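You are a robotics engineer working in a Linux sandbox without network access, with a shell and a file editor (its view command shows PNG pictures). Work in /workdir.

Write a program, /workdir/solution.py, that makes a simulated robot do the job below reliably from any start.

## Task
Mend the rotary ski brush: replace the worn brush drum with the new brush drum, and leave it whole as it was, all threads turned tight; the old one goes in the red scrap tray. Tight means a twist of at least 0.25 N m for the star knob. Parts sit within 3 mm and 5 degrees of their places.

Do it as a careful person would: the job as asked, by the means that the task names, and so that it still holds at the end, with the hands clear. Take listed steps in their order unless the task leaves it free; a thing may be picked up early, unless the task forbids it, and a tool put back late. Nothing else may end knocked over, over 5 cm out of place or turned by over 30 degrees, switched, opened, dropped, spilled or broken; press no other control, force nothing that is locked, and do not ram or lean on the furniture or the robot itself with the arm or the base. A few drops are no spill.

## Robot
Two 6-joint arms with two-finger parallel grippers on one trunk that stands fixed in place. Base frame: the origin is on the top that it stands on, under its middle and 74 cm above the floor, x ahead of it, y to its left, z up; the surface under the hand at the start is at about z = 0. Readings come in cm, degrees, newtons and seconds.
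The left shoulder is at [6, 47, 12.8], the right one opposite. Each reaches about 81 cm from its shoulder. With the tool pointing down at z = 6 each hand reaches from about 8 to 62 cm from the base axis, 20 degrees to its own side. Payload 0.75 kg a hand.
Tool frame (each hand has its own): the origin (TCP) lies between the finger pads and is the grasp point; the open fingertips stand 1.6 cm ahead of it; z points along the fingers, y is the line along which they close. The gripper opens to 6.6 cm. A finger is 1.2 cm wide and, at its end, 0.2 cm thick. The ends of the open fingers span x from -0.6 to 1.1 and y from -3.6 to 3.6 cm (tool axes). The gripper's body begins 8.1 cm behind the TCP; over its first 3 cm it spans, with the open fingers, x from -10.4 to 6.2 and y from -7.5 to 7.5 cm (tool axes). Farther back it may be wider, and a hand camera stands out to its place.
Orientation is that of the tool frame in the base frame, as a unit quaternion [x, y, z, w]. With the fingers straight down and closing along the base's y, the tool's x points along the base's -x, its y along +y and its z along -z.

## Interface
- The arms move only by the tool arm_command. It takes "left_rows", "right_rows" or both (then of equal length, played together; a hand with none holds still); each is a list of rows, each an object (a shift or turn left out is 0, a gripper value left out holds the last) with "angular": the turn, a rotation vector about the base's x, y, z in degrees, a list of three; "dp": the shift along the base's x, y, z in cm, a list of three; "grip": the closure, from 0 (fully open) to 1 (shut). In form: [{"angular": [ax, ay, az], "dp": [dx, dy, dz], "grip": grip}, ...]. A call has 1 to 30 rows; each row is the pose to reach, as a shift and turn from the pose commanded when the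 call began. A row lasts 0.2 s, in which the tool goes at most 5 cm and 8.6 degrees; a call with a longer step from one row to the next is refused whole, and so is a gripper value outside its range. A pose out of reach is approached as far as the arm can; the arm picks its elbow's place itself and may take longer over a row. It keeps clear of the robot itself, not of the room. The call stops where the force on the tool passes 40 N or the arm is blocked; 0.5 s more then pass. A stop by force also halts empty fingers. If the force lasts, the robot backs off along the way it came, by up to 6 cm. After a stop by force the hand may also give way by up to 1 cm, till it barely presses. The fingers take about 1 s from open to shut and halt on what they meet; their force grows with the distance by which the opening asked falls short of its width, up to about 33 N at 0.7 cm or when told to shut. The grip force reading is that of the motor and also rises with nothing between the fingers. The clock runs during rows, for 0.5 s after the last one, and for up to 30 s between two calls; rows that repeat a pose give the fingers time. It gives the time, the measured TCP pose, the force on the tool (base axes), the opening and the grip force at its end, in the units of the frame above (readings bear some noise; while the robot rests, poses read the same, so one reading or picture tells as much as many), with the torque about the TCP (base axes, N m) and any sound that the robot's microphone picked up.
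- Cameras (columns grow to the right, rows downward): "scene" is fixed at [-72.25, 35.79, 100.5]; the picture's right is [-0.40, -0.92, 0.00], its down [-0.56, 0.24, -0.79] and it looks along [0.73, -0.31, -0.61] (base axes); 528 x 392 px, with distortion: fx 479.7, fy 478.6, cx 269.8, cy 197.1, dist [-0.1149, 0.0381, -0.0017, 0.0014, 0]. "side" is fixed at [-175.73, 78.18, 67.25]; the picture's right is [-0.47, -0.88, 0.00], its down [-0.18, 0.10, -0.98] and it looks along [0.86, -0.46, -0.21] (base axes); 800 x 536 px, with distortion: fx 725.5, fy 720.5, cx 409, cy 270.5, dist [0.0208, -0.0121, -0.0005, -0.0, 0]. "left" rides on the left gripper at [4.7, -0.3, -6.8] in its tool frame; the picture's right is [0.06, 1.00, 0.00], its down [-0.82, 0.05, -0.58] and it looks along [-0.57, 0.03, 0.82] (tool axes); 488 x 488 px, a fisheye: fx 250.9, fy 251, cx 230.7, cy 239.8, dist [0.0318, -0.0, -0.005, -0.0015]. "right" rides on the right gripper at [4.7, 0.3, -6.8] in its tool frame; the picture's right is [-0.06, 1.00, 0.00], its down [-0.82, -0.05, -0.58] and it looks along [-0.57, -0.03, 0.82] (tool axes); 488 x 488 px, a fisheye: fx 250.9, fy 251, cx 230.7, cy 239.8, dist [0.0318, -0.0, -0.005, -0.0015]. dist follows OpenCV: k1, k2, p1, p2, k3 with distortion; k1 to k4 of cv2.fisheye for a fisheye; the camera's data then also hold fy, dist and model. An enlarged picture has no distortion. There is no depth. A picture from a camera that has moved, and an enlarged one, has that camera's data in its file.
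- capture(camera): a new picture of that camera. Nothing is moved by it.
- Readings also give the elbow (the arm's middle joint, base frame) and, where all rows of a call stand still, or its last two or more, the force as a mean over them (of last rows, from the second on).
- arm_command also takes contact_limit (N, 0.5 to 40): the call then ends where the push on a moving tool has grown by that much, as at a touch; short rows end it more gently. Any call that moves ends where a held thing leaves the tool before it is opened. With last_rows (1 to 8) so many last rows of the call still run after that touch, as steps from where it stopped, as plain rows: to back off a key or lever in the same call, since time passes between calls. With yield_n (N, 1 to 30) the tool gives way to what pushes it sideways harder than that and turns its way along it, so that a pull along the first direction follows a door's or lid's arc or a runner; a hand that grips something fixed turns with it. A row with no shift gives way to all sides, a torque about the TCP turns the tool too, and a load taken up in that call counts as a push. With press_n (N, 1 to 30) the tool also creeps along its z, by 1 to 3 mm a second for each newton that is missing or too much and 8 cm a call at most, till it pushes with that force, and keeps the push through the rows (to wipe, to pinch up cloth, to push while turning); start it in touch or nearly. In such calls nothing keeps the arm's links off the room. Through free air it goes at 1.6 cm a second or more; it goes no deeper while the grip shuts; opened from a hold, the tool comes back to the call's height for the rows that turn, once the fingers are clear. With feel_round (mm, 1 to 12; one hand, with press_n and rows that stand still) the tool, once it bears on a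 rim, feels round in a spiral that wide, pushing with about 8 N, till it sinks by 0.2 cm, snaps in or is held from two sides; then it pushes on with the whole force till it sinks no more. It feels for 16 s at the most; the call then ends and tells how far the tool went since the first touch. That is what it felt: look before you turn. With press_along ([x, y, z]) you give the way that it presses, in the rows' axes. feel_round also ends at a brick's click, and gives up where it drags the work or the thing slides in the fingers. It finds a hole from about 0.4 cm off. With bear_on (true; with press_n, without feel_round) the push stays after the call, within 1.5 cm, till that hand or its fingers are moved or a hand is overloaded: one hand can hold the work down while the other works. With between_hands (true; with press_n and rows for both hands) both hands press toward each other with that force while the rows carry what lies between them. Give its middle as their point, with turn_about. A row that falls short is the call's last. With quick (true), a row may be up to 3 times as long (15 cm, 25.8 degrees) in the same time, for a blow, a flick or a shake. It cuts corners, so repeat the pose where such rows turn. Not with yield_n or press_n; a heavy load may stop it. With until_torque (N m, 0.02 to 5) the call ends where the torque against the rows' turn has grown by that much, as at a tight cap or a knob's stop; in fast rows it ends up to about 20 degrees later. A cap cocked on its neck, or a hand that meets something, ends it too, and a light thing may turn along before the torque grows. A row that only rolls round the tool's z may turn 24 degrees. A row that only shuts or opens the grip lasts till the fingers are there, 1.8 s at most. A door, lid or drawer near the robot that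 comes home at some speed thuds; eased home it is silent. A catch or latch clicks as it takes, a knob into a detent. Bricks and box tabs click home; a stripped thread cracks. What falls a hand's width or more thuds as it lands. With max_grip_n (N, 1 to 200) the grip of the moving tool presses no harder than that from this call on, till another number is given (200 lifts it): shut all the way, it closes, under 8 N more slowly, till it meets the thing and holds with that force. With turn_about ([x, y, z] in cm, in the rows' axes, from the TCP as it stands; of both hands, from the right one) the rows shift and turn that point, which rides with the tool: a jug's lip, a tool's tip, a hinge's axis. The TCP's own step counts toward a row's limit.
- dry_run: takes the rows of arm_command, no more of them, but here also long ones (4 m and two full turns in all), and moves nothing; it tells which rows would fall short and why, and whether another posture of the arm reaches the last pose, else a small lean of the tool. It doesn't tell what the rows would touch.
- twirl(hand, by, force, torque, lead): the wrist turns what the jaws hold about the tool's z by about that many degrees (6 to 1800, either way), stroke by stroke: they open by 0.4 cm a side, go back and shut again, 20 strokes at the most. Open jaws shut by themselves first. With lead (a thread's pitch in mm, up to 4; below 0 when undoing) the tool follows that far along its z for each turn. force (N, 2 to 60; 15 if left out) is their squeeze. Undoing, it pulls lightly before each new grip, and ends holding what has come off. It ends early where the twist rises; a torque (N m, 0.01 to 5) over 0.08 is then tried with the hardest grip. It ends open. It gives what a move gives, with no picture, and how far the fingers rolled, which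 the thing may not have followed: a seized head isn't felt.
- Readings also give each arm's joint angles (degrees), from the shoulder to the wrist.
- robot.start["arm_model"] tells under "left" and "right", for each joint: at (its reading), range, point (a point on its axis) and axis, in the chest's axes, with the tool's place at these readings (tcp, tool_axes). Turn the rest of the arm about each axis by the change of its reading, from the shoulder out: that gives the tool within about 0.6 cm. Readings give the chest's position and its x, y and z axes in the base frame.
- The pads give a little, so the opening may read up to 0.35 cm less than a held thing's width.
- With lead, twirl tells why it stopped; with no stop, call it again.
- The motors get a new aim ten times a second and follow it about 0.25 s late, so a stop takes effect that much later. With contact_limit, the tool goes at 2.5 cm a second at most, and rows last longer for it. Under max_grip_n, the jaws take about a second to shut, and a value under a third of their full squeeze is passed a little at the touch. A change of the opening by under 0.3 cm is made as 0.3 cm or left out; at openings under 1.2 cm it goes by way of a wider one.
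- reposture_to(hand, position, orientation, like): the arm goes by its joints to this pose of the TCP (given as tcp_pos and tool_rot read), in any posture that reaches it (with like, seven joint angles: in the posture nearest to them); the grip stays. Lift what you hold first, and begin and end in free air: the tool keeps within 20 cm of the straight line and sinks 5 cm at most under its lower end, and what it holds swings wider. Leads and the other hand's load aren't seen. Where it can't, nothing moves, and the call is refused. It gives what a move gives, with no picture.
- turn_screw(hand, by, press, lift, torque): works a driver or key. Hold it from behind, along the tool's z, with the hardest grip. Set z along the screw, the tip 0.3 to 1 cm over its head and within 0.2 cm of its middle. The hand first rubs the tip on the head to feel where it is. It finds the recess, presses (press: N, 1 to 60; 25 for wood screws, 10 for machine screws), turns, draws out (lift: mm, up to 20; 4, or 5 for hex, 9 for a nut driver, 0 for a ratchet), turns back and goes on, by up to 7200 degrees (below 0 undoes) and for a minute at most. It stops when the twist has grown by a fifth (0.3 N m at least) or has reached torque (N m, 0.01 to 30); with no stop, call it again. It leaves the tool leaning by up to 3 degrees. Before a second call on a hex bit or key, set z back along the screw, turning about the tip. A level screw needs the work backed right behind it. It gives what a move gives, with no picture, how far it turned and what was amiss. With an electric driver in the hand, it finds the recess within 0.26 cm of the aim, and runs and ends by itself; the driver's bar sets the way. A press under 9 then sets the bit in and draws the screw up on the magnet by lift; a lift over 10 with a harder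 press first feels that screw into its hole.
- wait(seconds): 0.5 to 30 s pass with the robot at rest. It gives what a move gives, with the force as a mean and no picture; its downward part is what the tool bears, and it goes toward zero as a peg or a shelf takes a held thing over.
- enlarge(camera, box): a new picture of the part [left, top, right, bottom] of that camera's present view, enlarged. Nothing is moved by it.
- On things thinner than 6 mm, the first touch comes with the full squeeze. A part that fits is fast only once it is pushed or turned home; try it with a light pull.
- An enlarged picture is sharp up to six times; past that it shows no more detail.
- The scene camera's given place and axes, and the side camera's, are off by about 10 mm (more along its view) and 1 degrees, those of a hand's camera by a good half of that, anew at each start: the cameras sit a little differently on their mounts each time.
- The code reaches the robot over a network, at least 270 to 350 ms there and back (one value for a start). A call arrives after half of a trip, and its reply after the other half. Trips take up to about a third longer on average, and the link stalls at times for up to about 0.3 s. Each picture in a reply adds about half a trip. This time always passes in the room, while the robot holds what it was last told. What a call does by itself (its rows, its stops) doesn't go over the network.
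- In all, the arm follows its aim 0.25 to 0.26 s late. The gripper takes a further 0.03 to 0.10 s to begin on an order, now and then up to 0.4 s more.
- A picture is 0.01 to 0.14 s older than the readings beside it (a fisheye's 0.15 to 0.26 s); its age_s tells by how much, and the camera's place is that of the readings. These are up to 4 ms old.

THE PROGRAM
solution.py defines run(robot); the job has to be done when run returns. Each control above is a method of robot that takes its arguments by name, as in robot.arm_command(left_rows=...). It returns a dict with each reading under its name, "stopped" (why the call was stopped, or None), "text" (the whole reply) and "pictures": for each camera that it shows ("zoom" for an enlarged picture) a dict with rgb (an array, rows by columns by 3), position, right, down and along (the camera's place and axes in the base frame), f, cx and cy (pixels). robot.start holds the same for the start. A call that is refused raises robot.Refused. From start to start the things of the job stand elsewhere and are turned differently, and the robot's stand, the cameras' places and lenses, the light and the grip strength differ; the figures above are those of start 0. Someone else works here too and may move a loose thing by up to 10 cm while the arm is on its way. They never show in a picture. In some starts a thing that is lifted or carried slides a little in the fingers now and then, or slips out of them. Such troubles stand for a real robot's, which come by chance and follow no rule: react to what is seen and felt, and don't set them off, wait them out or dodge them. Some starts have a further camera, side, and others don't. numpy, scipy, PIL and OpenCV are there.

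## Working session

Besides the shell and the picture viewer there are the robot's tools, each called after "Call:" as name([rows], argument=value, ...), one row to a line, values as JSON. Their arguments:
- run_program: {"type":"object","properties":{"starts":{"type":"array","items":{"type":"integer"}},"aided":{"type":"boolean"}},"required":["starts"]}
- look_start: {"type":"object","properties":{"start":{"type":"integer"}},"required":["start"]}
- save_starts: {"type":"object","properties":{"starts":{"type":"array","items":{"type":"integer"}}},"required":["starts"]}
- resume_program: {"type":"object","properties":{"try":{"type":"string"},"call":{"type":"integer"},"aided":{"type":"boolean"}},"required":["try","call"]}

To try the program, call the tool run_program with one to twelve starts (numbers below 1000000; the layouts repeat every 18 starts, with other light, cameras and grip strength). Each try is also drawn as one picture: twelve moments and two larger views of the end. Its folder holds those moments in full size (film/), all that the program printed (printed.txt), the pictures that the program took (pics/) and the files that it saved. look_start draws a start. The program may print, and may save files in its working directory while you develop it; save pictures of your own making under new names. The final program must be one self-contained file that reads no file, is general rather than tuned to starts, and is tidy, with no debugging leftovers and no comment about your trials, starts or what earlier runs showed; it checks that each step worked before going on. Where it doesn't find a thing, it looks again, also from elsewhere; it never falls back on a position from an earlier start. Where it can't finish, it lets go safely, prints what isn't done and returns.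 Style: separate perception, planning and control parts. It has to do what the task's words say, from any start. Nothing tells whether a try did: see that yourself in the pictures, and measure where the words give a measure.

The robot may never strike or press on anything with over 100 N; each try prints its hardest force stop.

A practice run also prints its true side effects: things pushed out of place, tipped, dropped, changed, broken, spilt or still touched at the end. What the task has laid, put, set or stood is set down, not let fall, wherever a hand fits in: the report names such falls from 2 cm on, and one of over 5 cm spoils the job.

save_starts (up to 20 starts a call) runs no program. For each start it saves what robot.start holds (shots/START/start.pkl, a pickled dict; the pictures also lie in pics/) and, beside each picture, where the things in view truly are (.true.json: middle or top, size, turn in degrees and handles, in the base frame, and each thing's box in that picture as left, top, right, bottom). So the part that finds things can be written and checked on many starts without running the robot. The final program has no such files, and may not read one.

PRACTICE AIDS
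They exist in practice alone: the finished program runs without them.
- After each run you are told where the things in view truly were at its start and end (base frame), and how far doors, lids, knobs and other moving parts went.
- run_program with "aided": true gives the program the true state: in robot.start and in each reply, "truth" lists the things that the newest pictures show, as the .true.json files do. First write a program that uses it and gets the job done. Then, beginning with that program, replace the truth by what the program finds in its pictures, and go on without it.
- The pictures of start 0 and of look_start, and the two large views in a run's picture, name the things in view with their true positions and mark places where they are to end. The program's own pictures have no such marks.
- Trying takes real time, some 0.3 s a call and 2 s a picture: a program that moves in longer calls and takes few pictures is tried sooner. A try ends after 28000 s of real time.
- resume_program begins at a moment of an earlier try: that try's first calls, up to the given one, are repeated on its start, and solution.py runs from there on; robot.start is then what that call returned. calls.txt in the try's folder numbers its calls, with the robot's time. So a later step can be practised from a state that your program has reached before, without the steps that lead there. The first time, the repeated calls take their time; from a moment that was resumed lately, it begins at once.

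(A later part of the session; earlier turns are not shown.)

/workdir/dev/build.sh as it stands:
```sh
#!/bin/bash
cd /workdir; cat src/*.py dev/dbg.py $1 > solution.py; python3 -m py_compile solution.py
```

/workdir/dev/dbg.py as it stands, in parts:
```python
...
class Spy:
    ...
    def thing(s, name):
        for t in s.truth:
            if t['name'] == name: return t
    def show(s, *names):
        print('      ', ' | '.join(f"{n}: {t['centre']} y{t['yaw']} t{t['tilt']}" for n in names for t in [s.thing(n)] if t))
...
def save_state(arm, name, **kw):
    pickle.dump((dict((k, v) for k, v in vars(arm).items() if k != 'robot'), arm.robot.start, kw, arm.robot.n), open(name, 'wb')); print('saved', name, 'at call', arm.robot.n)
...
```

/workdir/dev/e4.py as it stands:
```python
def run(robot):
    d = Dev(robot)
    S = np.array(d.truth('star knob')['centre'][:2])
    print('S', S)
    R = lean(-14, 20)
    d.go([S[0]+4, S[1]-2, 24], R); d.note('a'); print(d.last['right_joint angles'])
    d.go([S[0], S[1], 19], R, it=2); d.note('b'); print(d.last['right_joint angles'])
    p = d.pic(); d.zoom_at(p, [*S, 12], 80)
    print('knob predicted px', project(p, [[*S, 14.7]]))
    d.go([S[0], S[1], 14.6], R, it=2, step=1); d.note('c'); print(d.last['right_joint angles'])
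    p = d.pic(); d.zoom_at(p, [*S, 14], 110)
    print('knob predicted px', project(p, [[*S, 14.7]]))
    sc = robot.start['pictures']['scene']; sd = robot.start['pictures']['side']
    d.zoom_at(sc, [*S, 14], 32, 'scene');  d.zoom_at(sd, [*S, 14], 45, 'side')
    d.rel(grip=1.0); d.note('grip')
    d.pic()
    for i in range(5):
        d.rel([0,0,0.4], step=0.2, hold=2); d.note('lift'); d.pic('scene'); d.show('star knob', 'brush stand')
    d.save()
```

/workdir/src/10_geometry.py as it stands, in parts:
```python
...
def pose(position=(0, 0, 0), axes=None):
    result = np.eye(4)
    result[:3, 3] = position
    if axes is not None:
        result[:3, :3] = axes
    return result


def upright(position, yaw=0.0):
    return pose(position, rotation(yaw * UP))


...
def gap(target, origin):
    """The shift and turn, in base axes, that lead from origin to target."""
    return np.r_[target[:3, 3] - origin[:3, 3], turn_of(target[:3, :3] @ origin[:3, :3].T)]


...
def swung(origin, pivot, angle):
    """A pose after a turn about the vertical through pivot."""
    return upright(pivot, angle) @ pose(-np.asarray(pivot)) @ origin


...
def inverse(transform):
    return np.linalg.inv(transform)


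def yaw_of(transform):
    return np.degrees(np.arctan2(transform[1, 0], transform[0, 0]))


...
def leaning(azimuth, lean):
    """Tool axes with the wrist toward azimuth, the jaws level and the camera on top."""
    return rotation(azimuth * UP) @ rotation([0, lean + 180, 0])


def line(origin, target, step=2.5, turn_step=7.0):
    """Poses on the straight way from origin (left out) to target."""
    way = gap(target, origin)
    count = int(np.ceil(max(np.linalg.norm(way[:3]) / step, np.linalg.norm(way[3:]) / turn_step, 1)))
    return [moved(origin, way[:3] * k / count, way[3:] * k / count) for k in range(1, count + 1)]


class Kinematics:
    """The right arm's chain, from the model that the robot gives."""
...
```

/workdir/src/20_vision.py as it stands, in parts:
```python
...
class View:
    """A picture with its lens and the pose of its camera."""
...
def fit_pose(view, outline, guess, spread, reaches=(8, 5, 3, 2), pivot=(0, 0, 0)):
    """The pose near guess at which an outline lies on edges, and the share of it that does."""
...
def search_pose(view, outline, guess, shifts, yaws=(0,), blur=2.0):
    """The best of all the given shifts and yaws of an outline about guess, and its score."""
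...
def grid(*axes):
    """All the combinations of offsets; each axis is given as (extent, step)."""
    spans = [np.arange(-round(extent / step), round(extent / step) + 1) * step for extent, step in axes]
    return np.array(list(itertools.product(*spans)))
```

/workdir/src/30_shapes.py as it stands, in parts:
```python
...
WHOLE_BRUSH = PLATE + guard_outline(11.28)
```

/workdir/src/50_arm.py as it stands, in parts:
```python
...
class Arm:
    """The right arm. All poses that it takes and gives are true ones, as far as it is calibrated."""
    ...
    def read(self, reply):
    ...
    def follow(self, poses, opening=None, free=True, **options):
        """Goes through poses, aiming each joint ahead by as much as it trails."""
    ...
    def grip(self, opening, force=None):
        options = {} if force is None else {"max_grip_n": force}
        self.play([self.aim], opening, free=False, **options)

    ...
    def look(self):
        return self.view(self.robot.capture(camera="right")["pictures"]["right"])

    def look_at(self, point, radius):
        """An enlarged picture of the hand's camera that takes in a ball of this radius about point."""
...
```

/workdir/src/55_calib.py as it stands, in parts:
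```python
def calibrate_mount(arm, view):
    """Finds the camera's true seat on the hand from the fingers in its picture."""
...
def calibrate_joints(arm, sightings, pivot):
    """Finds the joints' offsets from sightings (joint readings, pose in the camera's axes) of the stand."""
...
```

```bash
cd /workdir; cat src/10_geometry.py src/20_vision.py src/30_shapes.py
```

```text
import itertools
from dataclasses import dataclass

import cv2
import numpy as np
from scipy.optimize import least_squares
from scipy.spatial.transform import Rotation

# =============================================================================
# Geometry (cm and degrees; a pose is a 4 x 4 matrix)
# =============================================================================

UP = np.array([0.0, 0.0, 1.0])


def rotation(vector):
    return Rotation.from_rotvec(vector, degrees=True).as_matrix()


def turn_of(matrix):
    return Rotation.from_matrix(matrix[:3, :3]).as_rotvec(degrees=True)


def pose(position=(0, 0, 0), axes=None):
    result = np.eye(4)
    result[:3, 3] = position
    if axes is not None:
        result[:3, :3] = axes
    return result


def upright(position, yaw=0.0):
    return pose(position, rotation(yaw * UP))


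def nudge(six):
    """The pose of a shift (first three values) and a turn (last three)."""
    return pose(six[:3], rotation(six[3:]))


def gap(target, origin):
    """The shift and turn, in base axes, that lead from origin to target."""
    return np.r_[target[:3, 3] - origin[:3, 3], turn_of(target[:3, :3] @ origin[:3, :3].T)]


def moved(origin, shift=(0, 0, 0), turn=(0, 0, 0)):
    return pose(origin[:3, 3] + shift, rotation(turn) @ origin[:3, :3])


def swung(origin, pivot, angle):
    """A pose after a turn about the vertical through pivot."""
    return upright(pivot, angle) @ pose(-np.asarray(pivot)) @ origin


def apply(transform, points):
    return np.asarray(points, float) @ transform[:3, :3].T + transform[:3, 3]


def inverse(transform):
    return np.linalg.inv(transform)


def yaw_of(transform):
    return np.degrees(np.arctan2(transform[1, 0], transform[0, 0]))


def tilt_of(transform):
    return np.degrees(np.arccos(np.clip(transform[2, 2], -1, 1)))


def wrap(angle, period=360.0):
    return (angle + period / 2) % period - period / 2


def heading(azimuth):
    return np.array([np.cos(np.radians(azimuth)), np.sin(np.radians(azimuth)), 0.0])


def leaning(azimuth, lean):
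    """Tool axes with the wrist toward azimuth, the jaws level and the camera on top."""
    return rotation(azimuth * UP) @ rotation([0, lean + 180, 0])


def line(origin, target, step=2.5, turn_step=7.0):
    """Poses on the straight way from origin (left out) to target."""
    way = gap(target, origin)
    count = int(np.ceil(max(np.linalg.norm(way[:3]) / step, np.linalg.norm(way[3:]) / turn_step, 1)))
    return [moved(origin, way[:3] * k / count, way[3:] * k / count) for k in range(1, count + 1)]


class Kinematics:
    """The right arm's chain, from the model that the robot gives."""

    def __init__(self, start):
        model = start["arm_model"]["right"]
        chest = np.array(start["chest position"])
        self.live = [k for k, axis in enumerate(model["axis"]) if any(axis)]
        self.zero = np.array(model["at"])[self.live]
        self.range = np.array(model["range"])[self.live]
        self.axes = np.array(model["axis"])[self.live]
        self.axes /= np.linalg.norm(self.axes, axis=1, keepdims=True)
        self.points = np.array(model["point"])[self.live] + chest
        tool_axes = Rotation.from_matrix(np.array(model["tool_axes"]).T).as_matrix()
        self.tool = pose(np.array(model["tcp"]) + chest, tool_axes)

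    def chain(self, joints):
        """The tool's pose, and each joint's axis and point."""
        link = np.eye(4)
        axes, points = [], []
        turns = rotation(self.axes * (joints - self.zero)[:, None])
        for axis, point, turn in zip(self.axes, self.points, turns):
            axes.append(link[:3, :3] @ axis)
            points.append(link[:3, :3] @ point + link[:3, 3])
            link = link @ pose(point - turn @ point, turn)
        return link @ self.tool, np.array(axes), np.array(points)

    def forward(self, joints):
        return self.chain(joints)[0]

    def jacobian(self, joints):
        tool, axes, points = self.chain(joints)
        return tool, np.vstack([np.radians(np.cross(axes, tool[:3, 3] - points)).T, axes.T])

    def solve(self, target, joints):
        """The joint angles near the given ones that reach target, or None."""
        joints = np.array(joints, float)
        for _ in range(30):
            tool, jacobian = self.jacobian(joints)
            error = gap(target, tool)
            if np.abs(error).max() < 1e-3:
                return joints
            step = np.linalg.solve(jacobian.T @ jacobian + 1e-6 * np.eye(6), jacobian.T @ error)
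            joints += step * min(1.0, 25.0 / np.abs(step).max())
        return None


# =============================================================================
# Perception: pictures and the fitting of outlines to them
# =============================================================================

class View:
    """A picture with its lens and the pose of its camera."""

    def __init__(self, picture, camera=None):
        self.picture = picture
        self.rgb = picture["rgb"]
        axes = np.array([picture["right"], picture["down"], picture["along"]]).T
        self.stated = pose(picture["position"], Rotation.from_matrix(axes).as_matrix())
        self.camera = self.stated if camera is None else camera
        self.tone = cv2.GaussianBlur(np.log(self.rgb.astype(np.float32) + 12), (0, 0), 0.9)

    def pixels(self, points):
        """Where points, given in the camera's own axes, fall in the picture."""
        lens = self.picture
        x, y, z = np.moveaxis(points, -1, 0)
        if lens.get("model") == "fisheye":
            radius = np.hypot(x, y) + 1e-9
            angle = np.minimum(np.arctan2(radius, z), 1.45)
            scale = angle * np.polyval([*lens["dist"][::-1], 1], angle ** 2) / radius
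            x, y = x * scale, y * scale
        else:
            x, y = x / np.maximum(z, 1e-3), y / np.maximum(z, 1e-3)
            if lens.get("model") == "radial":
                k1, k2, p1, p2, k3 = lens["dist"]
                r2 = np.minimum(x * x + y * y, 1.5)
                gain = np.polyval([k3, k2, k1, 1], r2)
                x, y = (x * gain + 2 * p1 * x * y + p2 * (r2 + 2 * x * x),
                        y * gain + 2 * p2 * x * y + p1 * (r2 + 2 * y * y))
        return np.stack([lens["f"] * x + lens["cx"], lens.get("fy", lens["f"]) * y + lens["cy"]], -1)

    def project(self, points):
        return self.pixels(apply(inverse(self.camera), points))

    def shows(self, pixels, margin=2):
        size = np.array(self.rgb.shape[1::-1])
        return ((pixels > margin) & (pixels < size - 1 - margin)).all(-1)

    def trace(self, points, ahead):
        """An outline's pixels, and there its unit directions along and outward."""
        pixels = self.project(points)
        along = self.project(ahead) - pixels
        along /= np.linalg.norm(along, axis=-1, keepdims=True) + 1e-12
        return pixels, along, np.stack([-along[..., 1], along[..., 0]], -1)

    def edges(self, outline, reach):
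        """The strongest edge within reach pixels across each point of an outline."""
        pixels, along, outward = self.trace(outline.points, outline.ahead)
        steps = np.arange(-reach - 1, reach + 1.01, 0.5)
        across = pixels[:, None] + steps[None, :, None] * outward[:, None]
        profile = sum(sample(self.tone, across + side * along[:, None]) for side in (-1.5, 0, 1.5)) / 3
        slope, steps = profile[:, 2:] - profile[:, :-2], steps[1:-1]
        strength = np.where(outline.contrast.any(1)[:, None],
                            np.einsum("nsc,nc->ns", slope, outline.contrast),
                            np.linalg.norm(slope, axis=2))
        middle = strength[:, 1:-1]
        peaks = middle * (middle >= strength[:, 2:]) * (middle > strength[:, :-2])
        peaks = peaks * np.exp(-0.5 * (steps[1:-1] / reach) ** 2)
        best = peaks.argmax(1) + 1
        before, at, after = (strength[np.arange(len(best)), best + k] for k in (-1, 0, 1))
        offset = steps[best] + 0.25 * np.clip((before - after) / (before - 2 * at + after - 1e-9), -1, 1)
        weight = (peaks.max(1) > 0.015) * self.shows(pixels) * np.clip(at / 0.06, 0, 1)
        return pixels + offset[:, None] * outward, outward, weight

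    def match(self, outline, points, ahead, blur):
        """How well the picture's gradients follow each of many placings of an outline."""
        tone = cv2.GaussianBlur(self.tone, (0, 0), blur)
        dx, dy = (cv2.Sobel(tone, cv2.CV_32F, k, 1 - k) * blur / 8 for k in (1, 0))
        pixels, _, outward = self.trace(points, ahead)
        column, row = np.moveaxis(np.clip(np.rint(pixels), 0, np.array(tone.shape[1::-1]) - 1), -1, 0).astype(int)
        score = np.zeros(points.shape[:2], np.float32)
        for contrast in np.unique(outline.contrast, axis=0):
            some = (outline.contrast == contrast).all(1)
            nx, ny, at = outward[:, some, 0], outward[:, some, 1], (row[:, some], column[:, some])
            if contrast.any():
                gx, gy = dx @ contrast, dy @ contrast
                size = np.sqrt(gx * gx + gy * gy + 0.02 ** 2)
                score[:, some] = (gx / size)[at] * nx + (gy / size)[at] * ny
            else:
                xx, xy, yy = (dx * dx).mean(2), (dx * dy).mean(2), (dy * dy).mean(2)
                size = xx + yy + 0.01 ** 2
                score[:, some] = ((xx - yy) / size)[at] * (nx * nx - ny * ny) + (4 * xy / size)[at] * nx * ny
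        return (score * self.shows(pixels)).mean(1)


def sample(image, pixels):
    pixels = pixels.astype(np.float32)
    return cv2.remap(image, pixels[..., 0], pixels[..., 1], cv2.INTER_LINEAR, borderMode=cv2.BORDER_REPLICATE)


@dataclass
class Outline:
    """Points on edges, a point just ahead of each, and the change of log colour outward (0: any)."""
    points: np.ndarray
    ahead: np.ndarray
    contrast: np.ndarray

    def __add__(self, other):
        return Outline(*(np.concatenate([a, b]) for a, b in zip(vars(self).values(), vars(other).values())))

    def __getitem__(self, some):
        return Outline(self.points[some], self.ahead[some], self.contrast[some])

    def at(self, transform):
        return Outline(apply(transform, self.points), apply(transform, self.ahead), self.contrast)


ANY = (0, 0, 0)
TEAL = (1, -0.5, -0.5)
ORANGE = (-1, 0.3, 0.7)
BLUE = (0.8, 0.2, -1)
RED = (-1, 0.5, 0.5)
DARK = (0.33, 0.33, 0.33)
LIGHT = (-0.33, -0.33, -0.33)


def polyline(corners, count, contrast=ANY, closed=False):
    corners = np.array(corners, float)
    first, second = (corners, np.roll(corners, -1, 0)) if closed else (corners[:-1], corners[1:])
    share = (0.08 + 0.84 * (np.arange(count) + 0.5) / count)[:, None, None]
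    points, ahead = ((first + (share + lead) * (second - first)).reshape(-1, 3) for lead in (0, 1e-3))
    return Outline(points, ahead, np.tile(np.array(contrast, float), (len(points), 1)))


def circle(radius, height, count, contrast=ANY, span=(0, 360)):
    angles = span[0] + (np.arange(count) + 0.5) / count * (span[1] - span[0])
    points, ahead = (np.array([radius * heading(a + lead) + height * UP for a in angles]) for lead in (0, 0.05))
    return Outline(points, ahead, np.tile(np.array(contrast, float), (count, 1)))


def rectangle(length, width, height, count, contrast=ANY):
    corners = [(x * length / 2, y * width / 2, height) for x, y in ((1, -1), (1, 1), (-1, 1), (-1, -1))]
    return polyline(corners, count, contrast, closed=True)


def fit_edges(view, shape, spread, reaches):
    """Adjusts the values that shape(values) takes, from zero and about as far as spread,
    till its outline lies on edges. Gives them, and the share of the outline that does."""
    stiffness = 1 / np.array(spread, float) ** 2
    values = np.zeros(len(spread))
    for reach in reaches:
        found, outward, strength = view.edges(shape(values), reach)

        def misses(trial):
            return ((view.project(shape(trial).points) - found) * outward).sum(1)

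        miss = misses(values)
        slopes = np.stack([(misses(values + 1e-3 * unit) - miss) / 1e-3 for unit in np.eye(len(values))], 1)
        step = np.zeros(len(values))
        for scale in max(0.5, reach / 4) * np.array([3, 2, 1, 1, 1, 1]):
            weight = strength / (1 + ((miss + slopes @ step) / scale) ** 2) ** 1.5
            step = -np.linalg.solve(slopes.T @ (slopes * weight[:, None]) + np.diag(stiffness),
                                    slopes.T @ (weight * miss) + stiffness * values)
        values = values + step
    return values, float(np.mean((np.abs(misses(values)) < 1.2) & (strength > 0)))


def fit_pose(view, outline, guess, spread, reaches=(8, 5, 3, 2), pivot=(0, 0, 0)):
    """The pose near guess at which an outline lies on edges, and the share of it that does."""
    centre = guess @ pose(pivot)

    def placed(values):
        return moved(centre, values[:3], values[3:]) @ pose(-np.array(pivot))

    values, share = fit_edges(view, lambda values: outline.at(placed(values)), spread, reaches)
    return placed(values), share


def search_pose(view, outline, guess, shifts, yaws=(0,), blur=2.0):
    """The best of all the given shifts and yaws of an outline about guess, and its score."""
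    outline = outline[::max(1, len(outline.points) // 70)]
    turned = [outline.at(moved(guess, turn=yaw * UP)) for yaw in yaws]
    points, ahead = (np.concatenate([getattr(o, part)[None] + shifts[:, None] for o in turned]).astype(np.float32)
                     for part in ("points", "ahead"))
    scores = view.match(outline, points, points + 30 * (ahead - points), blur)
    yaw, shift = divmod(int(scores.argmax()), len(shifts))
    return moved(guess, shifts[shift], yaws[yaw] * UP), float(scores.max())


def grid(*axes):
    """All the combinations of offsets; each axis is given as (extent, step)."""
    spans = [np.arange(-round(extent / step), round(extent / step) + 1) * step for extent, step in axes]
    return np.array(list(itertools.product(*spans)))


# =============================================================================
# Perception: the shapes of the fingers and of the parts
# =============================================================================

FINGER_EDGES = (                                     # in tool axes, y counted from the fingertip
    ((0.739, 0.007, 1.6), (-0.255, -0.013, 1.6), 6),
    ((-0.255, -0.013, 1.6), (-2.076, 0.509, -3.42), 16),
    ((0.742, 0.173, 1.6), (1.604, 2.069, -2.62), 14),
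    ((0.739, 0.007, 1.6), (1.861, 0.604, -4.02), 10),
    ((0.037, 0.201, -0.32), (-1.224, 0.553, -3.92), 6),
    ((0.142, 0.209, -0.32), (1.081, 0.616, -4.62), 6),
)


def finger_outline(opening):
    edges = [polyline([a, b], count) for a, b, count in FINGER_EDGES]
    finger = sum(edges[1:], edges[0]).at(pose([0, opening / 2, 0]))
    return finger + finger.at(np.diag([1, -1, 1, 1]))


def star_outline(height, contrast):
    lobe = ((0, 2.037), (9.2, 1.908), (18.25, 1.625), (30, 1.454), (41.75, 1.625), (50.8, 1.908))
    corners = [radius * heading(60 * k + angle) + height * UP for k in range(6) for angle, radius in lobe]
    return polyline(corners, 2, contrast, closed=True)


def guard_outline(height):
    return (circle(3.9, height, 50, ORANGE, (-5, 185))
            + polyline([(-3.86, -0.675, height), (-2.2, -0.995, height)], 6, ORANGE)
            + polyline([(2.2, -0.995, height), (3.86, -0.675, height)], 6, ORANGE))


PLATE = rectangle(14, 11, 1.26, 20, TEAL)
WHOLE_BRUSH = PLATE + guard_outline(11.28)
```

```bash
cd /workdir; cat src/50_arm.py src/55_calib.py dev/dbg.py dev/e7.py; ls src
```

```text
# =============================================================================
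# Control: the arm and its camera
# =============================================================================

FULL_OPENING = 6.6
JOINT_SLACK = np.array([0.3, 0.55, 0.65, 0.45, 0.45, 0.45])    # how far a joint trails its aim


class Arm:
    """The right arm. All poses that it takes and gives are true ones, as far as it is calibrated."""

    def __init__(self, robot):
        self.robot = robot
        self.chain = Kinematics(robot.start)
        self.joint_offsets = np.zeros(6)
        self.flange = np.eye(4)
        self.read(robot.start)
        self.aim = self.joints.copy()
        self.stated_mount = inverse(self.chain.forward(self.joints)) @ View(robot.start["pictures"]["right"]).stated
        self.mount = self.stated_mount

    def read(self, reply):
        self.reply = reply
        self.opening = reply["right_grip_width"]
        self.force = np.array(reply["right_wrist_force"])
        self.torque = np.array(reply["right_wrist_torque"])
        coarse = np.array(reply["right_joint angles"])[self.chain.live]
        tool, jacobian = self.chain.jacobian(coarse)
        self.joints = coarse + np.linalg.pinv(jacobian[:3]) @ (reply["right_tcp_pos"] - tool[:3, 3])

    def pose_at(self, joints):
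        return self.chain.forward(joints + self.joint_offsets) @ self.flange

    @property
    def pose(self):
        return self.pose_at(self.joints)

    def joints_for(self, target, near):
        joints = self.chain.solve(target @ inverse(self.flange), near + self.joint_offsets)
        return None if joints is None else joints - self.joint_offsets

    def joint_path(self, poses):
        path = [self.joints]
        for target in poses:
            path.append(self.joints_for(target, path[-1]))

    def play(self, aims, opening=None, free=True, **options):
        """One call that takes the joints' aims through the given ones."""
        origin = self.chain.forward(self.aim)
        rows = []
        for aim in aims:
            way = gap(self.chain.forward(aim), origin)
            rows.append({"dp": way[:3].tolist(), "angular": way[3:].tolist()})
        if opening is not None:
            rows[0]["grip"] = float(np.clip(1 - opening / FULL_OPENING, 0, 1))
        self.read(self.robot.arm_command(right_rows=rows, **options))
        self.aim = np.array(aims[-1])
        if free or self.reply["stopped"]:
            self.aim = self.joints + np.clip(self.aim - self.joints, -JOINT_SLACK, JOINT_SLACK)
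        return not self.reply["stopped"]

    def follow(self, poses, opening=None, free=True, **options):
        """Goes through poses, aiming each joint ahead by as much as it trails."""
        path = self.joint_path(poses)
        lead = np.clip(self.aim - self.joints, -JOINT_SLACK, JOINT_SLACK)
        aims = []
        for before, after in zip(path, path[1:]):
            share = np.clip(np.abs(after - before) / 0.1, 0, 1)
            lead = lead + share * (np.sign(after - before) * JOINT_SLACK - lead)
            aims.append(after + lead)
        for first in range(0, len(aims), 30):
            if not self.play(aims[first:first + 30], opening, free, **options):
                return False
        return True

    def settle(self, target, within=0.08, tries=5):
        """Corrects what friction leaves between the tool and target."""
        for _ in range(tries):
            error = gap(target, self.pose)
            if np.linalg.norm(error[:3]) < within and np.linalg.norm(error[3:]) < 0.7:
                break
            self.follow([target])

    def grip(self, opening, force=None):
        options = {} if force is None else {"max_grip_n": force}
        self.play([self.aim], opening, free=False, **options)

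    def view(self, picture):
        view = View(picture)
        view.joints = self.chain.solve(view.stated @ inverse(self.stated_mount), self.joints)
        view.tool = self.pose_at(view.joints)
        view.camera = view.tool @ self.mount
        return view

    def look(self):
        return self.view(self.robot.capture(camera="right")["pictures"]["right"])

    def look_at(self, point, radius):
        """An enlarged picture of the hand's camera that takes in a ball of this radius about point."""
        lens = View(self.robot.start["pictures"]["right"], self.pose @ self.mount)
        size = np.array(lens.rgb.shape[1::-1])
        angle = np.arctan(radius / np.linalg.norm(point - lens.camera[:3, 3]))
        half = np.clip(lens.picture["f"] * angle, size.min() / 12, size.min() / 2)
        centre = np.clip(lens.project(point), half, size - half)
        box = [int(round(v)) for v in (*(centre - half), *(centre + half))]
        return self.view(self.robot.enlarge(camera="right", box=box)["pictures"]["zoom"])


def calibrate_mount(arm, view):
    """Finds the camera's true seat on the hand from the fingers in its picture."""
    fingers = finger_outline(arm.opening)
    view.camera = arm.stated_mount
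    shifts = grid((1.2, 0.1), (1.2, 0.1), (2.1, 0.15)) @ arm.stated_mount[:3, :3].T
    guess, _ = search_pose(view, fingers, np.eye(4), shifts, blur=1.2)
    found, share = fit_pose(view, fingers, guess, (1, 1, 1, 0.2, 0.2, 0.2), (4, 3, 2))
    arm.mount = inverse(found) @ arm.stated_mount
    return share


def calibrate_joints(arm, sightings, pivot):
    """Finds the joints' offsets from sightings (joint readings, pose in the camera's axes) of the stand."""
    first = arm.pose_at(sightings[0][0]) @ arm.mount @ sightings[0][1]

    def unpack(values):
        arm.joint_offsets = np.r_[0, values[:5]]
        arm.flange = nudge(values[5:11])
        return upright(np.r_[first[:2, 3], 0] + values[11:14], yaw_of(first) + values[14])

    def misses(values):
        stand = unpack(values) @ pose(pivot)
        errors = [gap(arm.pose_at(joints) @ arm.mount @ seen @ pose(pivot), stand) for joints, seen in sightings]
        return np.r_[(np.array(errors) / ([0.05] * 3 + [0.2] * 3)).ravel(),
                     values[:5] / 2.0, values[5:8] / 0.05, values[8:11] / 0.5, values[13] / 0.15]

    result = least_squares(misses, np.zeros(15), loss="soft_l1", f_scale=2.0, diff_step=None, x_scale=1.0)
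    return unpack(result.x), result.fun[:6 * len(sightings)].reshape(-1, 6) * ([0.05] * 3 + [0.2] * 3)


import pickle, os
np.set_printoptions(precision=2, suppress=True, linewidth=170)
class Spy:
    def __init__(s, robot): s.r = robot; s.start = robot.start; s.Refused = robot.Refused; s.truth = robot.start.get('truth') or []; s.log = []; s.n = 0
    def __getattr__(s, name):
        def call(**kw):
            r = getattr(s.r, name)(**kw); s.n += 1
            if r.get('truth'): s.truth = r['truth']
            s.log.append((name, kw, {k: v for k, v in r.items() if k != 'pictures'}))
            if 't' in r:
                extra = [x for x in r['text'].split('\n') if not x.startswith(('left_', 'right_', 'chest', 't:', 'right joints'))]
                if extra: print('   >>', s.n, extra)
            return r
        return call
    def thing(s, name):
        for t in s.truth:
            if t['name'] == name: return t
    def show(s, *names):
        print('      ', ' | '.join(f"{n}: {t['centre']} y{t['yaw']} t{t['tilt']}" for n in names for t in [s.thing(n)] if t))
def overlay(view, outline, name, scale=1.5):
    im = cv2.resize(np.clip(255*(view.rgb[:,:,::-1]/255.)**0.7,0,255).astype(np.uint8), None, fx=scale, fy=scale, interpolation=cv2.INTER_CUBIC)
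    if outline is not None:
        for u in (view.project(outline.points)+0.5)*scale-0.5:
            if np.abs(u).max() < 1e4: cv2.circle(im, (int(u[0]*16), int(u[1]*16)), 14, (0,255,0), -1, cv2.LINE_AA, 4)
    if name: cv2.imwrite(name, im)
    return im
def save_state(arm, name, **kw):
    pickle.dump((dict((k, v) for k, v in vars(arm).items() if k != 'robot'), arm.robot.start, kw, arm.robot.n), open(name, 'wb')); print('saved', name, 'at call', arm.robot.n)
def load_state(robot, name):
    d, start, kw, n = pickle.load(open(name, 'rb')); arm = Arm.__new__(Arm); arm.__dict__.update(d); arm.robot = robot; robot.start = start; robot.n = n
    return arm, kw
def run(robot):
    robot = Spy(robot); arm = Arm(robot)
    print('fingers', calibrate_mount(arm, View(robot.start['pictures']['right'])), gap(arm.mount, arm.stated_mount))
    S = np.r_[robot.thing('star knob')['centre'][:2], 0]
    stand = upright(S, -45); piv = np.array([0, 0, 14.])
    arm.follow(line(arm.pose, pose(S+[6,-3,27], leaning(-14, 38))))
    sights = []
    for dx, dy, z, az, tl in ((0,0,24,-14,38), (0,0,18,-14,38), (0,0,18,-45,42), (0,0,18,15,42), (0,0,18,-14,55), (6,-2,19,-14,20), (5,-3,21,-70,35), (6,0,21,35,35), (0,0,17.5,-45,42), (0,0,17.5,15,42)):
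        arm.follow(line(arm.pose, pose(S+[dx,dy,z], leaning(az, tl))))
        v = arm.look_at(S+[0,0,11], 7.5)
        g, sc = search_pose(v, WHOLE_BRUSH, stand, grid((2.4,.2),(2.4,.2),(0,1)), blur=4)
        T, q = fit_pose(v, WHOLE_BRUSH, g, (2,2,2,5,5,5), (20,12,8,5,3,2), piv)
        sights.append((v.joints, inverse(v.camera) @ T)); print(az, tl, round(sc,2), round(q,2), gap(T@pose(piv), stand@pose(piv)))
    stand, res = calibrate_joints(arm, sights, piv)
    print('stand', stand[:3,3], yaw_of(stand), 'off', arm.joint_offsets, gap(arm.flange, np.eye(4))); print(res)
    for k in range(6):
        tgt = pose(stand[:3,3]+[0.4*(k%2),0.3*(k%3),17.5+0.2*(k%4)], leaning(-14, 40))
        if k % 3 == 0: arm.follow(line(arm.pose, moved(tgt, [3,0,3])))
        out = []
        for i in range(5):
            arm.follow(line(arm.pose, tgt)); out.append(str(gap(tgt, arm.pose)[:3]*10))
        print('settle', ' '.join(out))
    save_state(arm, 'state.pkl', stand=stand)
10_geometry.py
20_vision.py
30_shapes.py
50_arm.py
55_calib.py
```

View /workdir/start0/pics/000_scene.png

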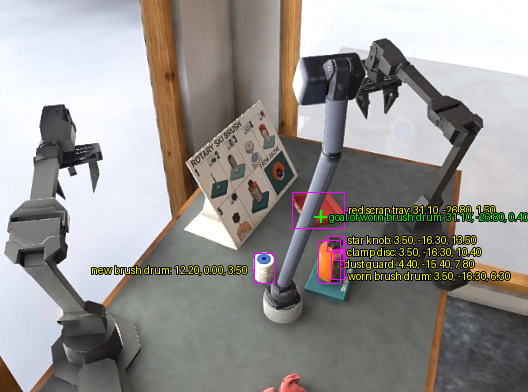

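```bash
cd /workdir; ls runs runs/010_start3 runs/010_start3/*; cat runs/010_start3/printed.txt; cat shots/0/*scene*.true.json 2>/dev/null | head -150; ls shots/0 shots/0/*
```

```text
runs/010_start3/calls.txt
runs/010_start3/film.png
runs/010_start3/printed.txt
runs/010_start3/solution.py
runs/010_start3/state.pkl

runs:
002_start1
003_start6
004_start6
005_start0
005_start1
005_start16
005_start6
006_start0
007_start6
008_start3
009_start1
009_start3
009_start6
009_start9
010_start3

runs/010_start3:
calls.txt
film
film.png
pics
printed.txt
solution.py
state.pkl

runs/010_start3/film:
00_0s.png
01_6s.png
02_11s.png
03_23s.png
04_28s.png
05_35s.png
06_40s.png
07_46s.png
08_52s.png
09_64s.png
10_69s.png
11_74s.png

runs/010_start3/pics:
000_left.json
000_left.png
000_right.json
000_right.png
000_scene.json
000_scene.png
000_side.json
000_side.png
004_zoom.json
004_zoom.png
006_zoom.json
006_zoom.png
008_zoom.json
008_zoom.png
011_zoom.json
011_zoom.png
014_zoom.json
014_zoom.png
016_zoom.json
016_zoom.png
019_zoom.json
019_zoom.png
021_zoom.json
021_zoom.png
024_zoom.json
024_zoom.png
027_zoom.json
027_zoom.png
fingers 0.9655172413793104 [-0.88 -0.05  1.31 -0.13  0.03 -0.03]
-14 38 0.98 0.96 [ 0.45  0.65 -0.59  1.05 -3.06  1.09]
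-14 38 0.73 0.85 [ 0.15  0.4  -0.64  0.79 -3.    1.54]
-45 42 0.69 0.83 [ 0.2   0.29 -0.48  0.52 -3.38  1.36]
15 42 0.72 0.85 [ 0.05  0.51 -0.74  1.34 -2.67  1.48]
-14 55 0.71 0.75 [-0.02  0.21 -0.84  0.61 -3.28  1.28]
-14 20 0.74 0.72 [ 0.38  0.24 -0.58  1.03 -2.76  1.74]
-70 35 0.65 0.8 [ 0.41  0.19 -0.28  1.01 -2.92  1.43]
35 35 0.66 0.45 [ 1.19  0.03 -0.47  4.23  1.68  1.71]
-45 42 0.66 0.82 [ 0.13  0.28 -0.46  0.47 -3.37  1.3 ]
15 42 0.7 0.83 [ 0.04  0.46 -0.73  1.3  -2.69  1.58]
stand [  2.71 -16.2    0.01] -44.823301807935636 off [ 0.   -0.11  0.02  2.1   1.64  1.63] [ 0.06 -0.   -0.   -0.46  0.27  0.1 ]
[[-0.02  0.04 -0.03 -0.03 -0.18  0.03]
 [-0.03  0.03 -0.05 -0.23 -0.    0.03]
 [-0.01 -0.02 -0.05 -0.19 -0.05 -0.01]
 [-0.03  0.06 -0.03 -0.08 -0.09 -0.02]
 [-0.03  0.03 -0.   -0.14 -0.14 -0.02]
 [ 0.06 -0.    0.04  0.34  0.07 -0.02]
 [ 0.03 -0.08  0.06  0.47  0.24  0.02]
 [ 0.98 -0.42  0.33  2.93  4.    0.08]
 [-0.04 -0.   -0.01 -0.23 -0.03 -0.1 ]
 [-0.02  0.05 -0.03 -0.11 -0.11  0.01]]
settle [1.87 1.38 0.37] [-0.3   1.   -0.72] [-0.02 -0.05  1.17] [0.85 1.64 0.6 ] [-2.11 -1.39  0.06]
settle [-1.57  1.03  0.28] [-0.61 -0.08 -0.89] [-1.95 -0.76  0.91] [ 1.44  1.83 -0.96] [-0.39  1.33  1.15]
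settle [-0.13 -2.53  0.26] [-0.31  1.09  1.09] [-0.31 -0.42  1.09] [ 0.18 -0.86 -1.92] [ 0.86 -0.34  0.75]
settle [-0.78 -1.46 -2.53] [1.27 0.91 2.7 ] [0.3  2.16 1.12] [-0.8  -2.8  -0.67] [ 0.29 -0.74  0.42]
settle [-0.83 -1.13 -0.25] [0.64 1.45 1.18] [-0.12  0.89  0.27] [-0.44 -3.7  -1.45] [-0.11  1.33 -1.33]
settle [ 1.96  0.83 -2.91] [-1.4   0.19  2.33] [-0.25 -0.07 -0.96] [-1.    0.42  1.74] [ 0.65  0.18 -2.74]
Traceback (most recent call last):
  File "solution.py", line 553, in run
    save_state(arm, 'state.pkl', stand=stand)
    ~~~~~~~~~~^^^^^^^^^^^^^^^^^^^^^^^^^^^^^^^
  File "solution.py", line 527, in save_state
    pickle.dump((dict((k, v) for k, v in vars(arm).items() if k != 'robot'), arm.robot.start, kw, arm.robot.n), open(name, 'wb')); print('saved', name, 'at call', arm.robot.n)
    ~~~~~~~~~~~^^^^^^^^^^^^^^^^^^^^^^^^^^^^^^^^^^^^^^^^^^^^^^^^^^^^^^^^^^^^^^^^^^^^^^^^^^^^^^^^^^^^^^^^^^^^^^^^^^^^^^^^^^^^^^^^^^
_pickle.PicklingError: Can't pickle <class '<run_path>.Kinematics'>: import of module '<run_path>' failed
shots/0/start.pkl

shots/0:
pics
start.pkl

shots/0/pics:
000_left.json
000_left.png
000_left.true.json
000_right.json
000_right.png
000_right.true.json
000_scene.json
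000_scene.png
000_scene.true.json
000_side.json
000_side.png
000_side.true.json
```

```bash
cd /workdir; python3 - <<'E'
s=open('dev/dbg.py').read()
i=s.index('def save_state')
s=s[:i]+'''def save_state(arm, name, **kw):
    d = dict((k, v) for k, v in vars(arm).items() if k not in ('robot', 'chain', 'reply'))
    pickle.dump((d, arm.robot.start, kw, arm.robot.n), open(name, 'wb')); print('saved', name, 'at call', arm.robot.n)
def load_state(robot, name):
    d, start, kw, n = pickle.load(open(name, 'rb')); arm = Arm.__new__(Arm); arm.__dict__.update(d); arm.robot = robot; arm.chain = Kinematics(start)
    if 'right_tcp_pos' in robot.start: arm.read(robot.start)
    robot.start = start; robot.n = n
    return arm, kw
'''
open('dev/dbg.py','w').write(s)
E
cat > dev/e8.py <<'E'
def run(robot):
    robot = Spy(robot); arm = Arm(robot)
    print('fingers', calibrate_mount(arm, View(robot.start['pictures']['right'])), gap(arm.mount, arm.stated_mount))
    S = np.r_[robot.thing('star knob')['centre'][:2], 0]
    print(robot.truth)
    stand = upright(S, -45); piv = np.array([0, 0, 14.])
    arm.follow(line(arm.pose, pose(S+[6,-3,27], leaning(-14, 38))))
    sights = []
    for dx, dy, z, az, tl in ((0,0,24,-14,38), (0,0,18,-14,38), (0,0,18,-45,42), (0,0,18,15,42), (0,0,18,-14,55), (6,-2,19,-14,20), (5,-3,21,-70,35), (0,0,17.5,-45,42)):
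        arm.follow(line(arm.pose, pose(S+[dx,dy,z], leaning(az, tl))))
        v = arm.look_at(S+[0,0,11], 7.5)
        g, sc = search_pose(v, WHOLE_BRUSH, stand, grid((2.4,.2),(2.4,.2),(0,1)), blur=4)
        T, q = fit_pose(v, WHOLE_BRUSH, g, (2,2,2,5,5,5), (20,12,8,5,3,2), piv)
        if q > 0.6: sights.append((v.joints, inverse(v.camera) @ T))
        print(az, tl, round(sc,2), round(q,2), gap(T@pose(piv), stand@pose(piv)))
    stand, res = calibrate_joints(arm, sights, piv)
    print('stand', stand[:3,3], yaw_of(stand), 'off', arm.joint_offsets, gap(arm.flange, np.eye(4))); print(res)
    arm.grip(5.4)
    save_state(arm, 'state.pkl', stand=stand)
    C = stand[:3,3] + [0,0,14.1]; y0 = yaw_of(stand)
    def rep(tag, tgt):
        print(tag, 'err', gap(arm.pose, tgt), 'F', arm.force, 'T', arm.torque, 'w', arm.opening); robot.show('star knob', 'dust guard', 'brush stand')
    for k in range(4):
        a = pose(C, leaning(y0, 42))
        arm.follow(line(arm.pose, a)); rep('at', a)
        arm.grip(0); rep('grip', a)
        if k == 0: arm.look()
        arm.follow([swung(a, C, t) for t in np.arange(7.5, 60.1, 7.5)], free=False); rep('turned', swung(a, C, 60))
        arm.grip(5.4)
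        robot.capture(camera='right'); rep('open', swung(a, C, 60))
        arm.follow([swung(a, C, t) for t in np.arange(52.5, -0.1, -7.5)])
E
dev/build.sh dev/e8.py
```

```text
(no output)
```

Call:
run_program(starts=[3], aided=true)

```text
start 3: the program crashed; ended at 36 s after 25 calls; force stops 0; side effects: none; picture: runs/011_start3/film.png
truly, at the start (base frame, cm): new brush drum middle [16.2, -36.3, 3.5], turned 112.0 degrees; clamp disc middle [3.5, -16.3, 10.4], turned -45.0 degrees; dust guard middle [4.4, -15.4, 7.8], turned -45.0 degrees; star knob middle [3.5, -16.3, 13.5], turned -45.0 degrees; worn brush drum middle [3.5, -16.3, 6.3], turned -45.0 degrees; scrap top [24.4, -24.6, 0.4], turned 66.0 degrees; red scrap tray middle [24.4, -24.6, 1.5], turned 66.0 degrees; leaflet middle [41.3, -4.0, 13.3], turned -38.0 degrees; brush stand middle [3.5, -16.3, 6.6], turned -45.0 degrees
truly, at the end (base frame, cm): new brush drum middle [16.2, -36.3, 3.5], turned 112.0 degrees; clamp disc middle [3.5, -16.3, 10.4], turned -45.0 degrees; dust guard middle [4.4, -15.4, 7.8], turned -45.0 degrees; star knob middle [3.5, -16.3, 13.6], turned 17.0 degrees; worn brush drum middle [3.5, -16.3, 6.3], turned -45.0 degrees; scrap top [24.4, -24.6, 0.4], turned 66.0 degrees; brush stand middle [3.5, -16.3, 6.6], turned -45.0 degrees; red scrap tray middle [24.4, -24.6, 1.5], turned 66.0 degrees; leaflet middle [41.3, -4.0, 13.3], turned -38.0 degrees
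.33]
stand [  2.62 -16.24   0.01] -44.65628858304104 off [ 0.   -0.04 -0.01  2.15  1.8   1.42] [ 0.09 -0.04  0.01 -0.52  0.24  0.08]
[[-0.01  0.03 -0.02  0.01 -0.13  0.07]
 [-0.01  0.02 -0.   -0.08 -0.07 -0.02]
 [-0.03 -0.01 -0.04 -0.17 -0.06  0.01]
 [ 0.01  0.03 -0.01 -0.06  0.09  0.02]
 [-0.02  0.03  0.04 -0.04 -0.03 -0.  ]
 [ 0.04 -0.05  0.04  0.34  0.06 -0.13]
 [ 0.03 -0.08  0.05  0.35  0.2   0.05]
 [-0.01  0.01 -0.05 -0.2  -0.08 -0.01]]
saved state.pkl at call 18
at err [-0.36 -0.17 -0.15 -0.19  0.29  0.13] F [ 1.9 -0.3  2.9] T [-0.08  0.03  0.03] w 5.4
       star knob: [3.5, -16.3, 13.5] y-45.0 t0 | dust guard: [4.4, -15.4, 7.8] y-45.0 t0 | brush stand: [3.5, -16.3, 6.6] y-45.0 t0
grip err [-0.17  0.04 -0.25  0.1   0.13 -0.76] F [-0.1  3.8 -0.4] T [ 0.03  0.13 -0.1 ] w 3.52
       star knob: [3.5, -16.3, 13.6] y-45.0 t0 | dust guard: [4.4, -15.4, 7.8] y-45.0 t0 | brush stand: [3.5, -16.3, 6.6] y-45.0 t0
turned err [-0.12 -0.03 -0.15 -0.31  0.44  0.94] F [-2.5 -6.2 -1.2] T [ 0.37  0.07 -0.18] w 3.52
       star knob: [3.5, -16.3, 13.6] y17.0 t0 | dust guard: [4.4, -15.4, 7.8] y-45.0 t0 | brush stand: [3.5, -16.3, 6.6] y-45.0 t0
open err [-0.11 -0.02 -0.1  -0.32  0.46  1.2 ] F [-0.5 -4.8 -1.5] T [ 0.13 -0.02 -0.04] w 5.43
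       star knob: [3.5, -16.3, 13.6] y17.0 t0 | dust guard: [4.4, -15.4, 7.8] y-45.0 t0 | brush stand: [3.5, -16.3, 6.6] y-45.0 t0
Traceback (most recent call last):
  File "solution.py", line 564, in run
    arm.follow([swung(a, C, t) for t in np.arange(52.5, -0.1, -7.5)])
    ~~~~~~~~~~^^^^^^^^^^^^^^^^^^^^^^^^^^^^^^^^^^^^^^^^^^^^^^^^^^^^^^^
  File "solution.py", line 433, in follow
    if not self.play(aims[first:first + 30], opening, free, **options):
           ~~~~~~~~~^^^^^^^^^^^^^^^^^^^^^^^^^^^^^^^^^^^^^^^^^^^^^^^^^^
  File "solution.py", line 417, in play
    self.read(self.robot.arm_command(right_rows=rows, **options))
              ~~~~~~~~~~~~~~~~~~~~~~^^^^^^^^^^^^^^^^^^^^^^^^^^^^
  File "solution.py", line 506, in call
    r = getattr(s.r, name)(**kw); s.n += 1
Refused: row 1 steps farther than a row can; nothing moved
```

View /workdir/runs/011_start3/film.png

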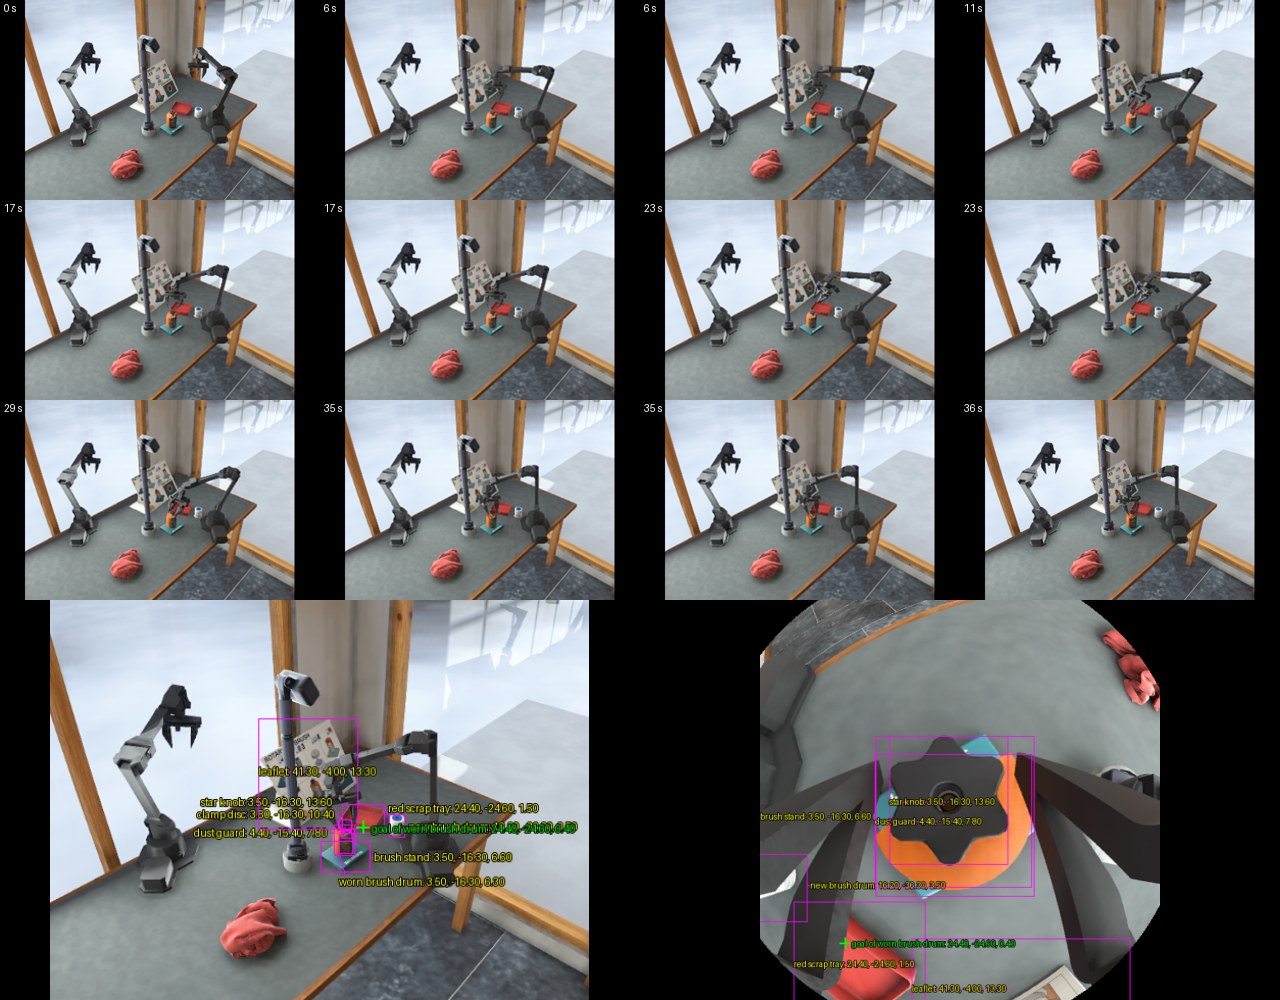

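```bash
cd /workdir; cat runs/011_start3/printed.txt | head -20; cat runs/011_start3/calls.txt; ls runs/011_start3/pics
```

```text
fingers 0.9655172413793104 [-0.88 -0.05  1.31 -0.13  0.03 -0.03]
[{'name': 'new brush drum', 'centre': [16.2, -36.3, 3.5], 'size': [5.4, 5.3, 7.0], 'yaw': 112.0, 'tilt': 0, 'foot_top_z': [0.0, 7.0]}, {'name': 'clamp disc', 'centre': [3.5, -16.3, 10.4], 'size': [4.4, 4.4, 1.2], 'yaw': -45.0, 'tilt': 0, 'foot_top_z': [9.8, 11.0]}, {'name': 'dust guard', 'centre': [4.4, -15.4, 7.8], 'size': [7.8, 5.4, 9.2], 'yaw': -45.0, 'tilt': 0, 'foot_top_z': [3.2, 12.4]}, {'name': 'star knob', 'centre': [3.5, -16.3, 13.5], 'size': [4.2, 3.6, 2.3], 'yaw': -45.0, 'tilt': 0, 'foot_top_z': [12.4, 14.7]}, {'name': 'worn brush drum', 'centre': [3.5, -16.3, 6.3], 'size': [5.4, 5.3, 7.0], 'yaw': -45.0, 'tilt': 0, 'foot_top_z': [2.8, 9.8]}, {'name': 'scrap', 'top': [24.4, -24.6, 0.4], 'size': [13.4, 11.4], 'yaw': 66.0}, {'name': 'red scrap tray', 'centre': [24.4, -24.6, 1.5], 'size': [14.0, 12.0, 3.0], 'yaw': 66.0, 'tilt': 0, 'foot_top_z': [0.0, 3.0]}, {'name': 'leaflet', 'centre': [41.3, -4.0, 13.3], 'size': [42.0, 19.3, 26.5], 'yaw': -38.0, 'tilt': 0, 'foot_top_z': [0.0, 26.5]}, {'name': 'brush stand', 'centre': [3.5, -16.3, 6.6], 'size': [14.0, 11.0, 13.2], 'yaw': -45.0, 'tilt': 0, 'foot_top_z': [0.0, 13.2]}]
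-14 38 0.98 0.96 [ 0.45  0.65 -0.6   1.03 -3.04  1.07]
-14 38 0.76 0.84 [ 0.17  0.41 -0.61  0.88 -3.13  1.43]
-45 42 0.69 0.84 [ 0.2   0.29 -0.49  0.53 -3.36  1.33]
15 42 0.73 0.87 [ 0.06  0.51 -0.75  1.28 -2.65  1.5 ]
-14 55 0.71 0.77 [-0.02  0.22 -0.83  0.58 -3.24  1.3 ]
-14 20 0.76 0.75 [ 0.38  0.25 -0.58  1.05 -2.83  1.56]
-70 35 0.64 0.78 [ 0.41  0.19 -0.27  1.   -2.89  1.44]
-45 42 0.68 0.83 [ 0.18  0.29 -0.51  0.48 -3.39  1.33]
stand [  2.62 -16.24   0.01] -44.65628858304104 off [ 0.   -0.04 -0.01  2.15  1.8   1.42] [ 0.09 -0.04  0.01 -0.52  0.24  0.08]
[[-0.01  0.03 -0.02  0.01 -0.13  0.07]
 [-0.01  0.02 -0.   -0.08 -0.07 -0.02]
 [-0.03 -0.01 -0.04 -0.17 -0.06  0.01]
 [ 0.01  0.03 -0.01 -0.06  0.09  0.02]
 [-0.02  0.03  0.04 -0.04 -0.03 -0.  ]
 [ 0.04 -0.05  0.04  0.34  0.06 -0.13]
 [ 0.03 -0.08  0.05  0.35  0.2   0.05]
 [-0.01  0.01 -0.05 -0.2  -0.08 -0.01]]
saved state.pkl at call 18
1 4.1 s arm_command
2 5.7 s arm_command
3 6.2 s enlarge
4 7.9 s arm_command
5 8.4 s enlarge
6 10.6 s arm_command
7 11.1 s enlarge
8 14.1 s arm_command
9 14.5 s enlarge
10 16.8 s arm_command
11 17.2 s enlarge
12 19.4 s arm_command
13 19.8 s enlarge
14 23.0 s arm_command
15 23.3 s enlarge
16 25.4 s arm_command
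17 25.8 s enlarge
18 27.7 s arm_command
19 29.0 s arm_command
20 30.5 s arm_command
21 30.9 s capture
22 33.7 s arm_command
23 35.0 s arm_command
24 35.4 s capture
000_left.json
000_left.png
000_right.json
000_right.png
000_scene.json
000_scene.png
000_side.json
000_side.png
004_zoom.json
004_zoom.png
006_zoom.json
006_zoom.png
008_zoom.json
008_zoom.png
011_zoom.json
011_zoom.png
014_zoom.json
014_zoom.png
016_zoom.json
016_zoom.png
019_zoom.json
019_zoom.png
021_zoom.json
021_zoom.png
026_right.json
026_right.png
030_right.json
030_right.png
```

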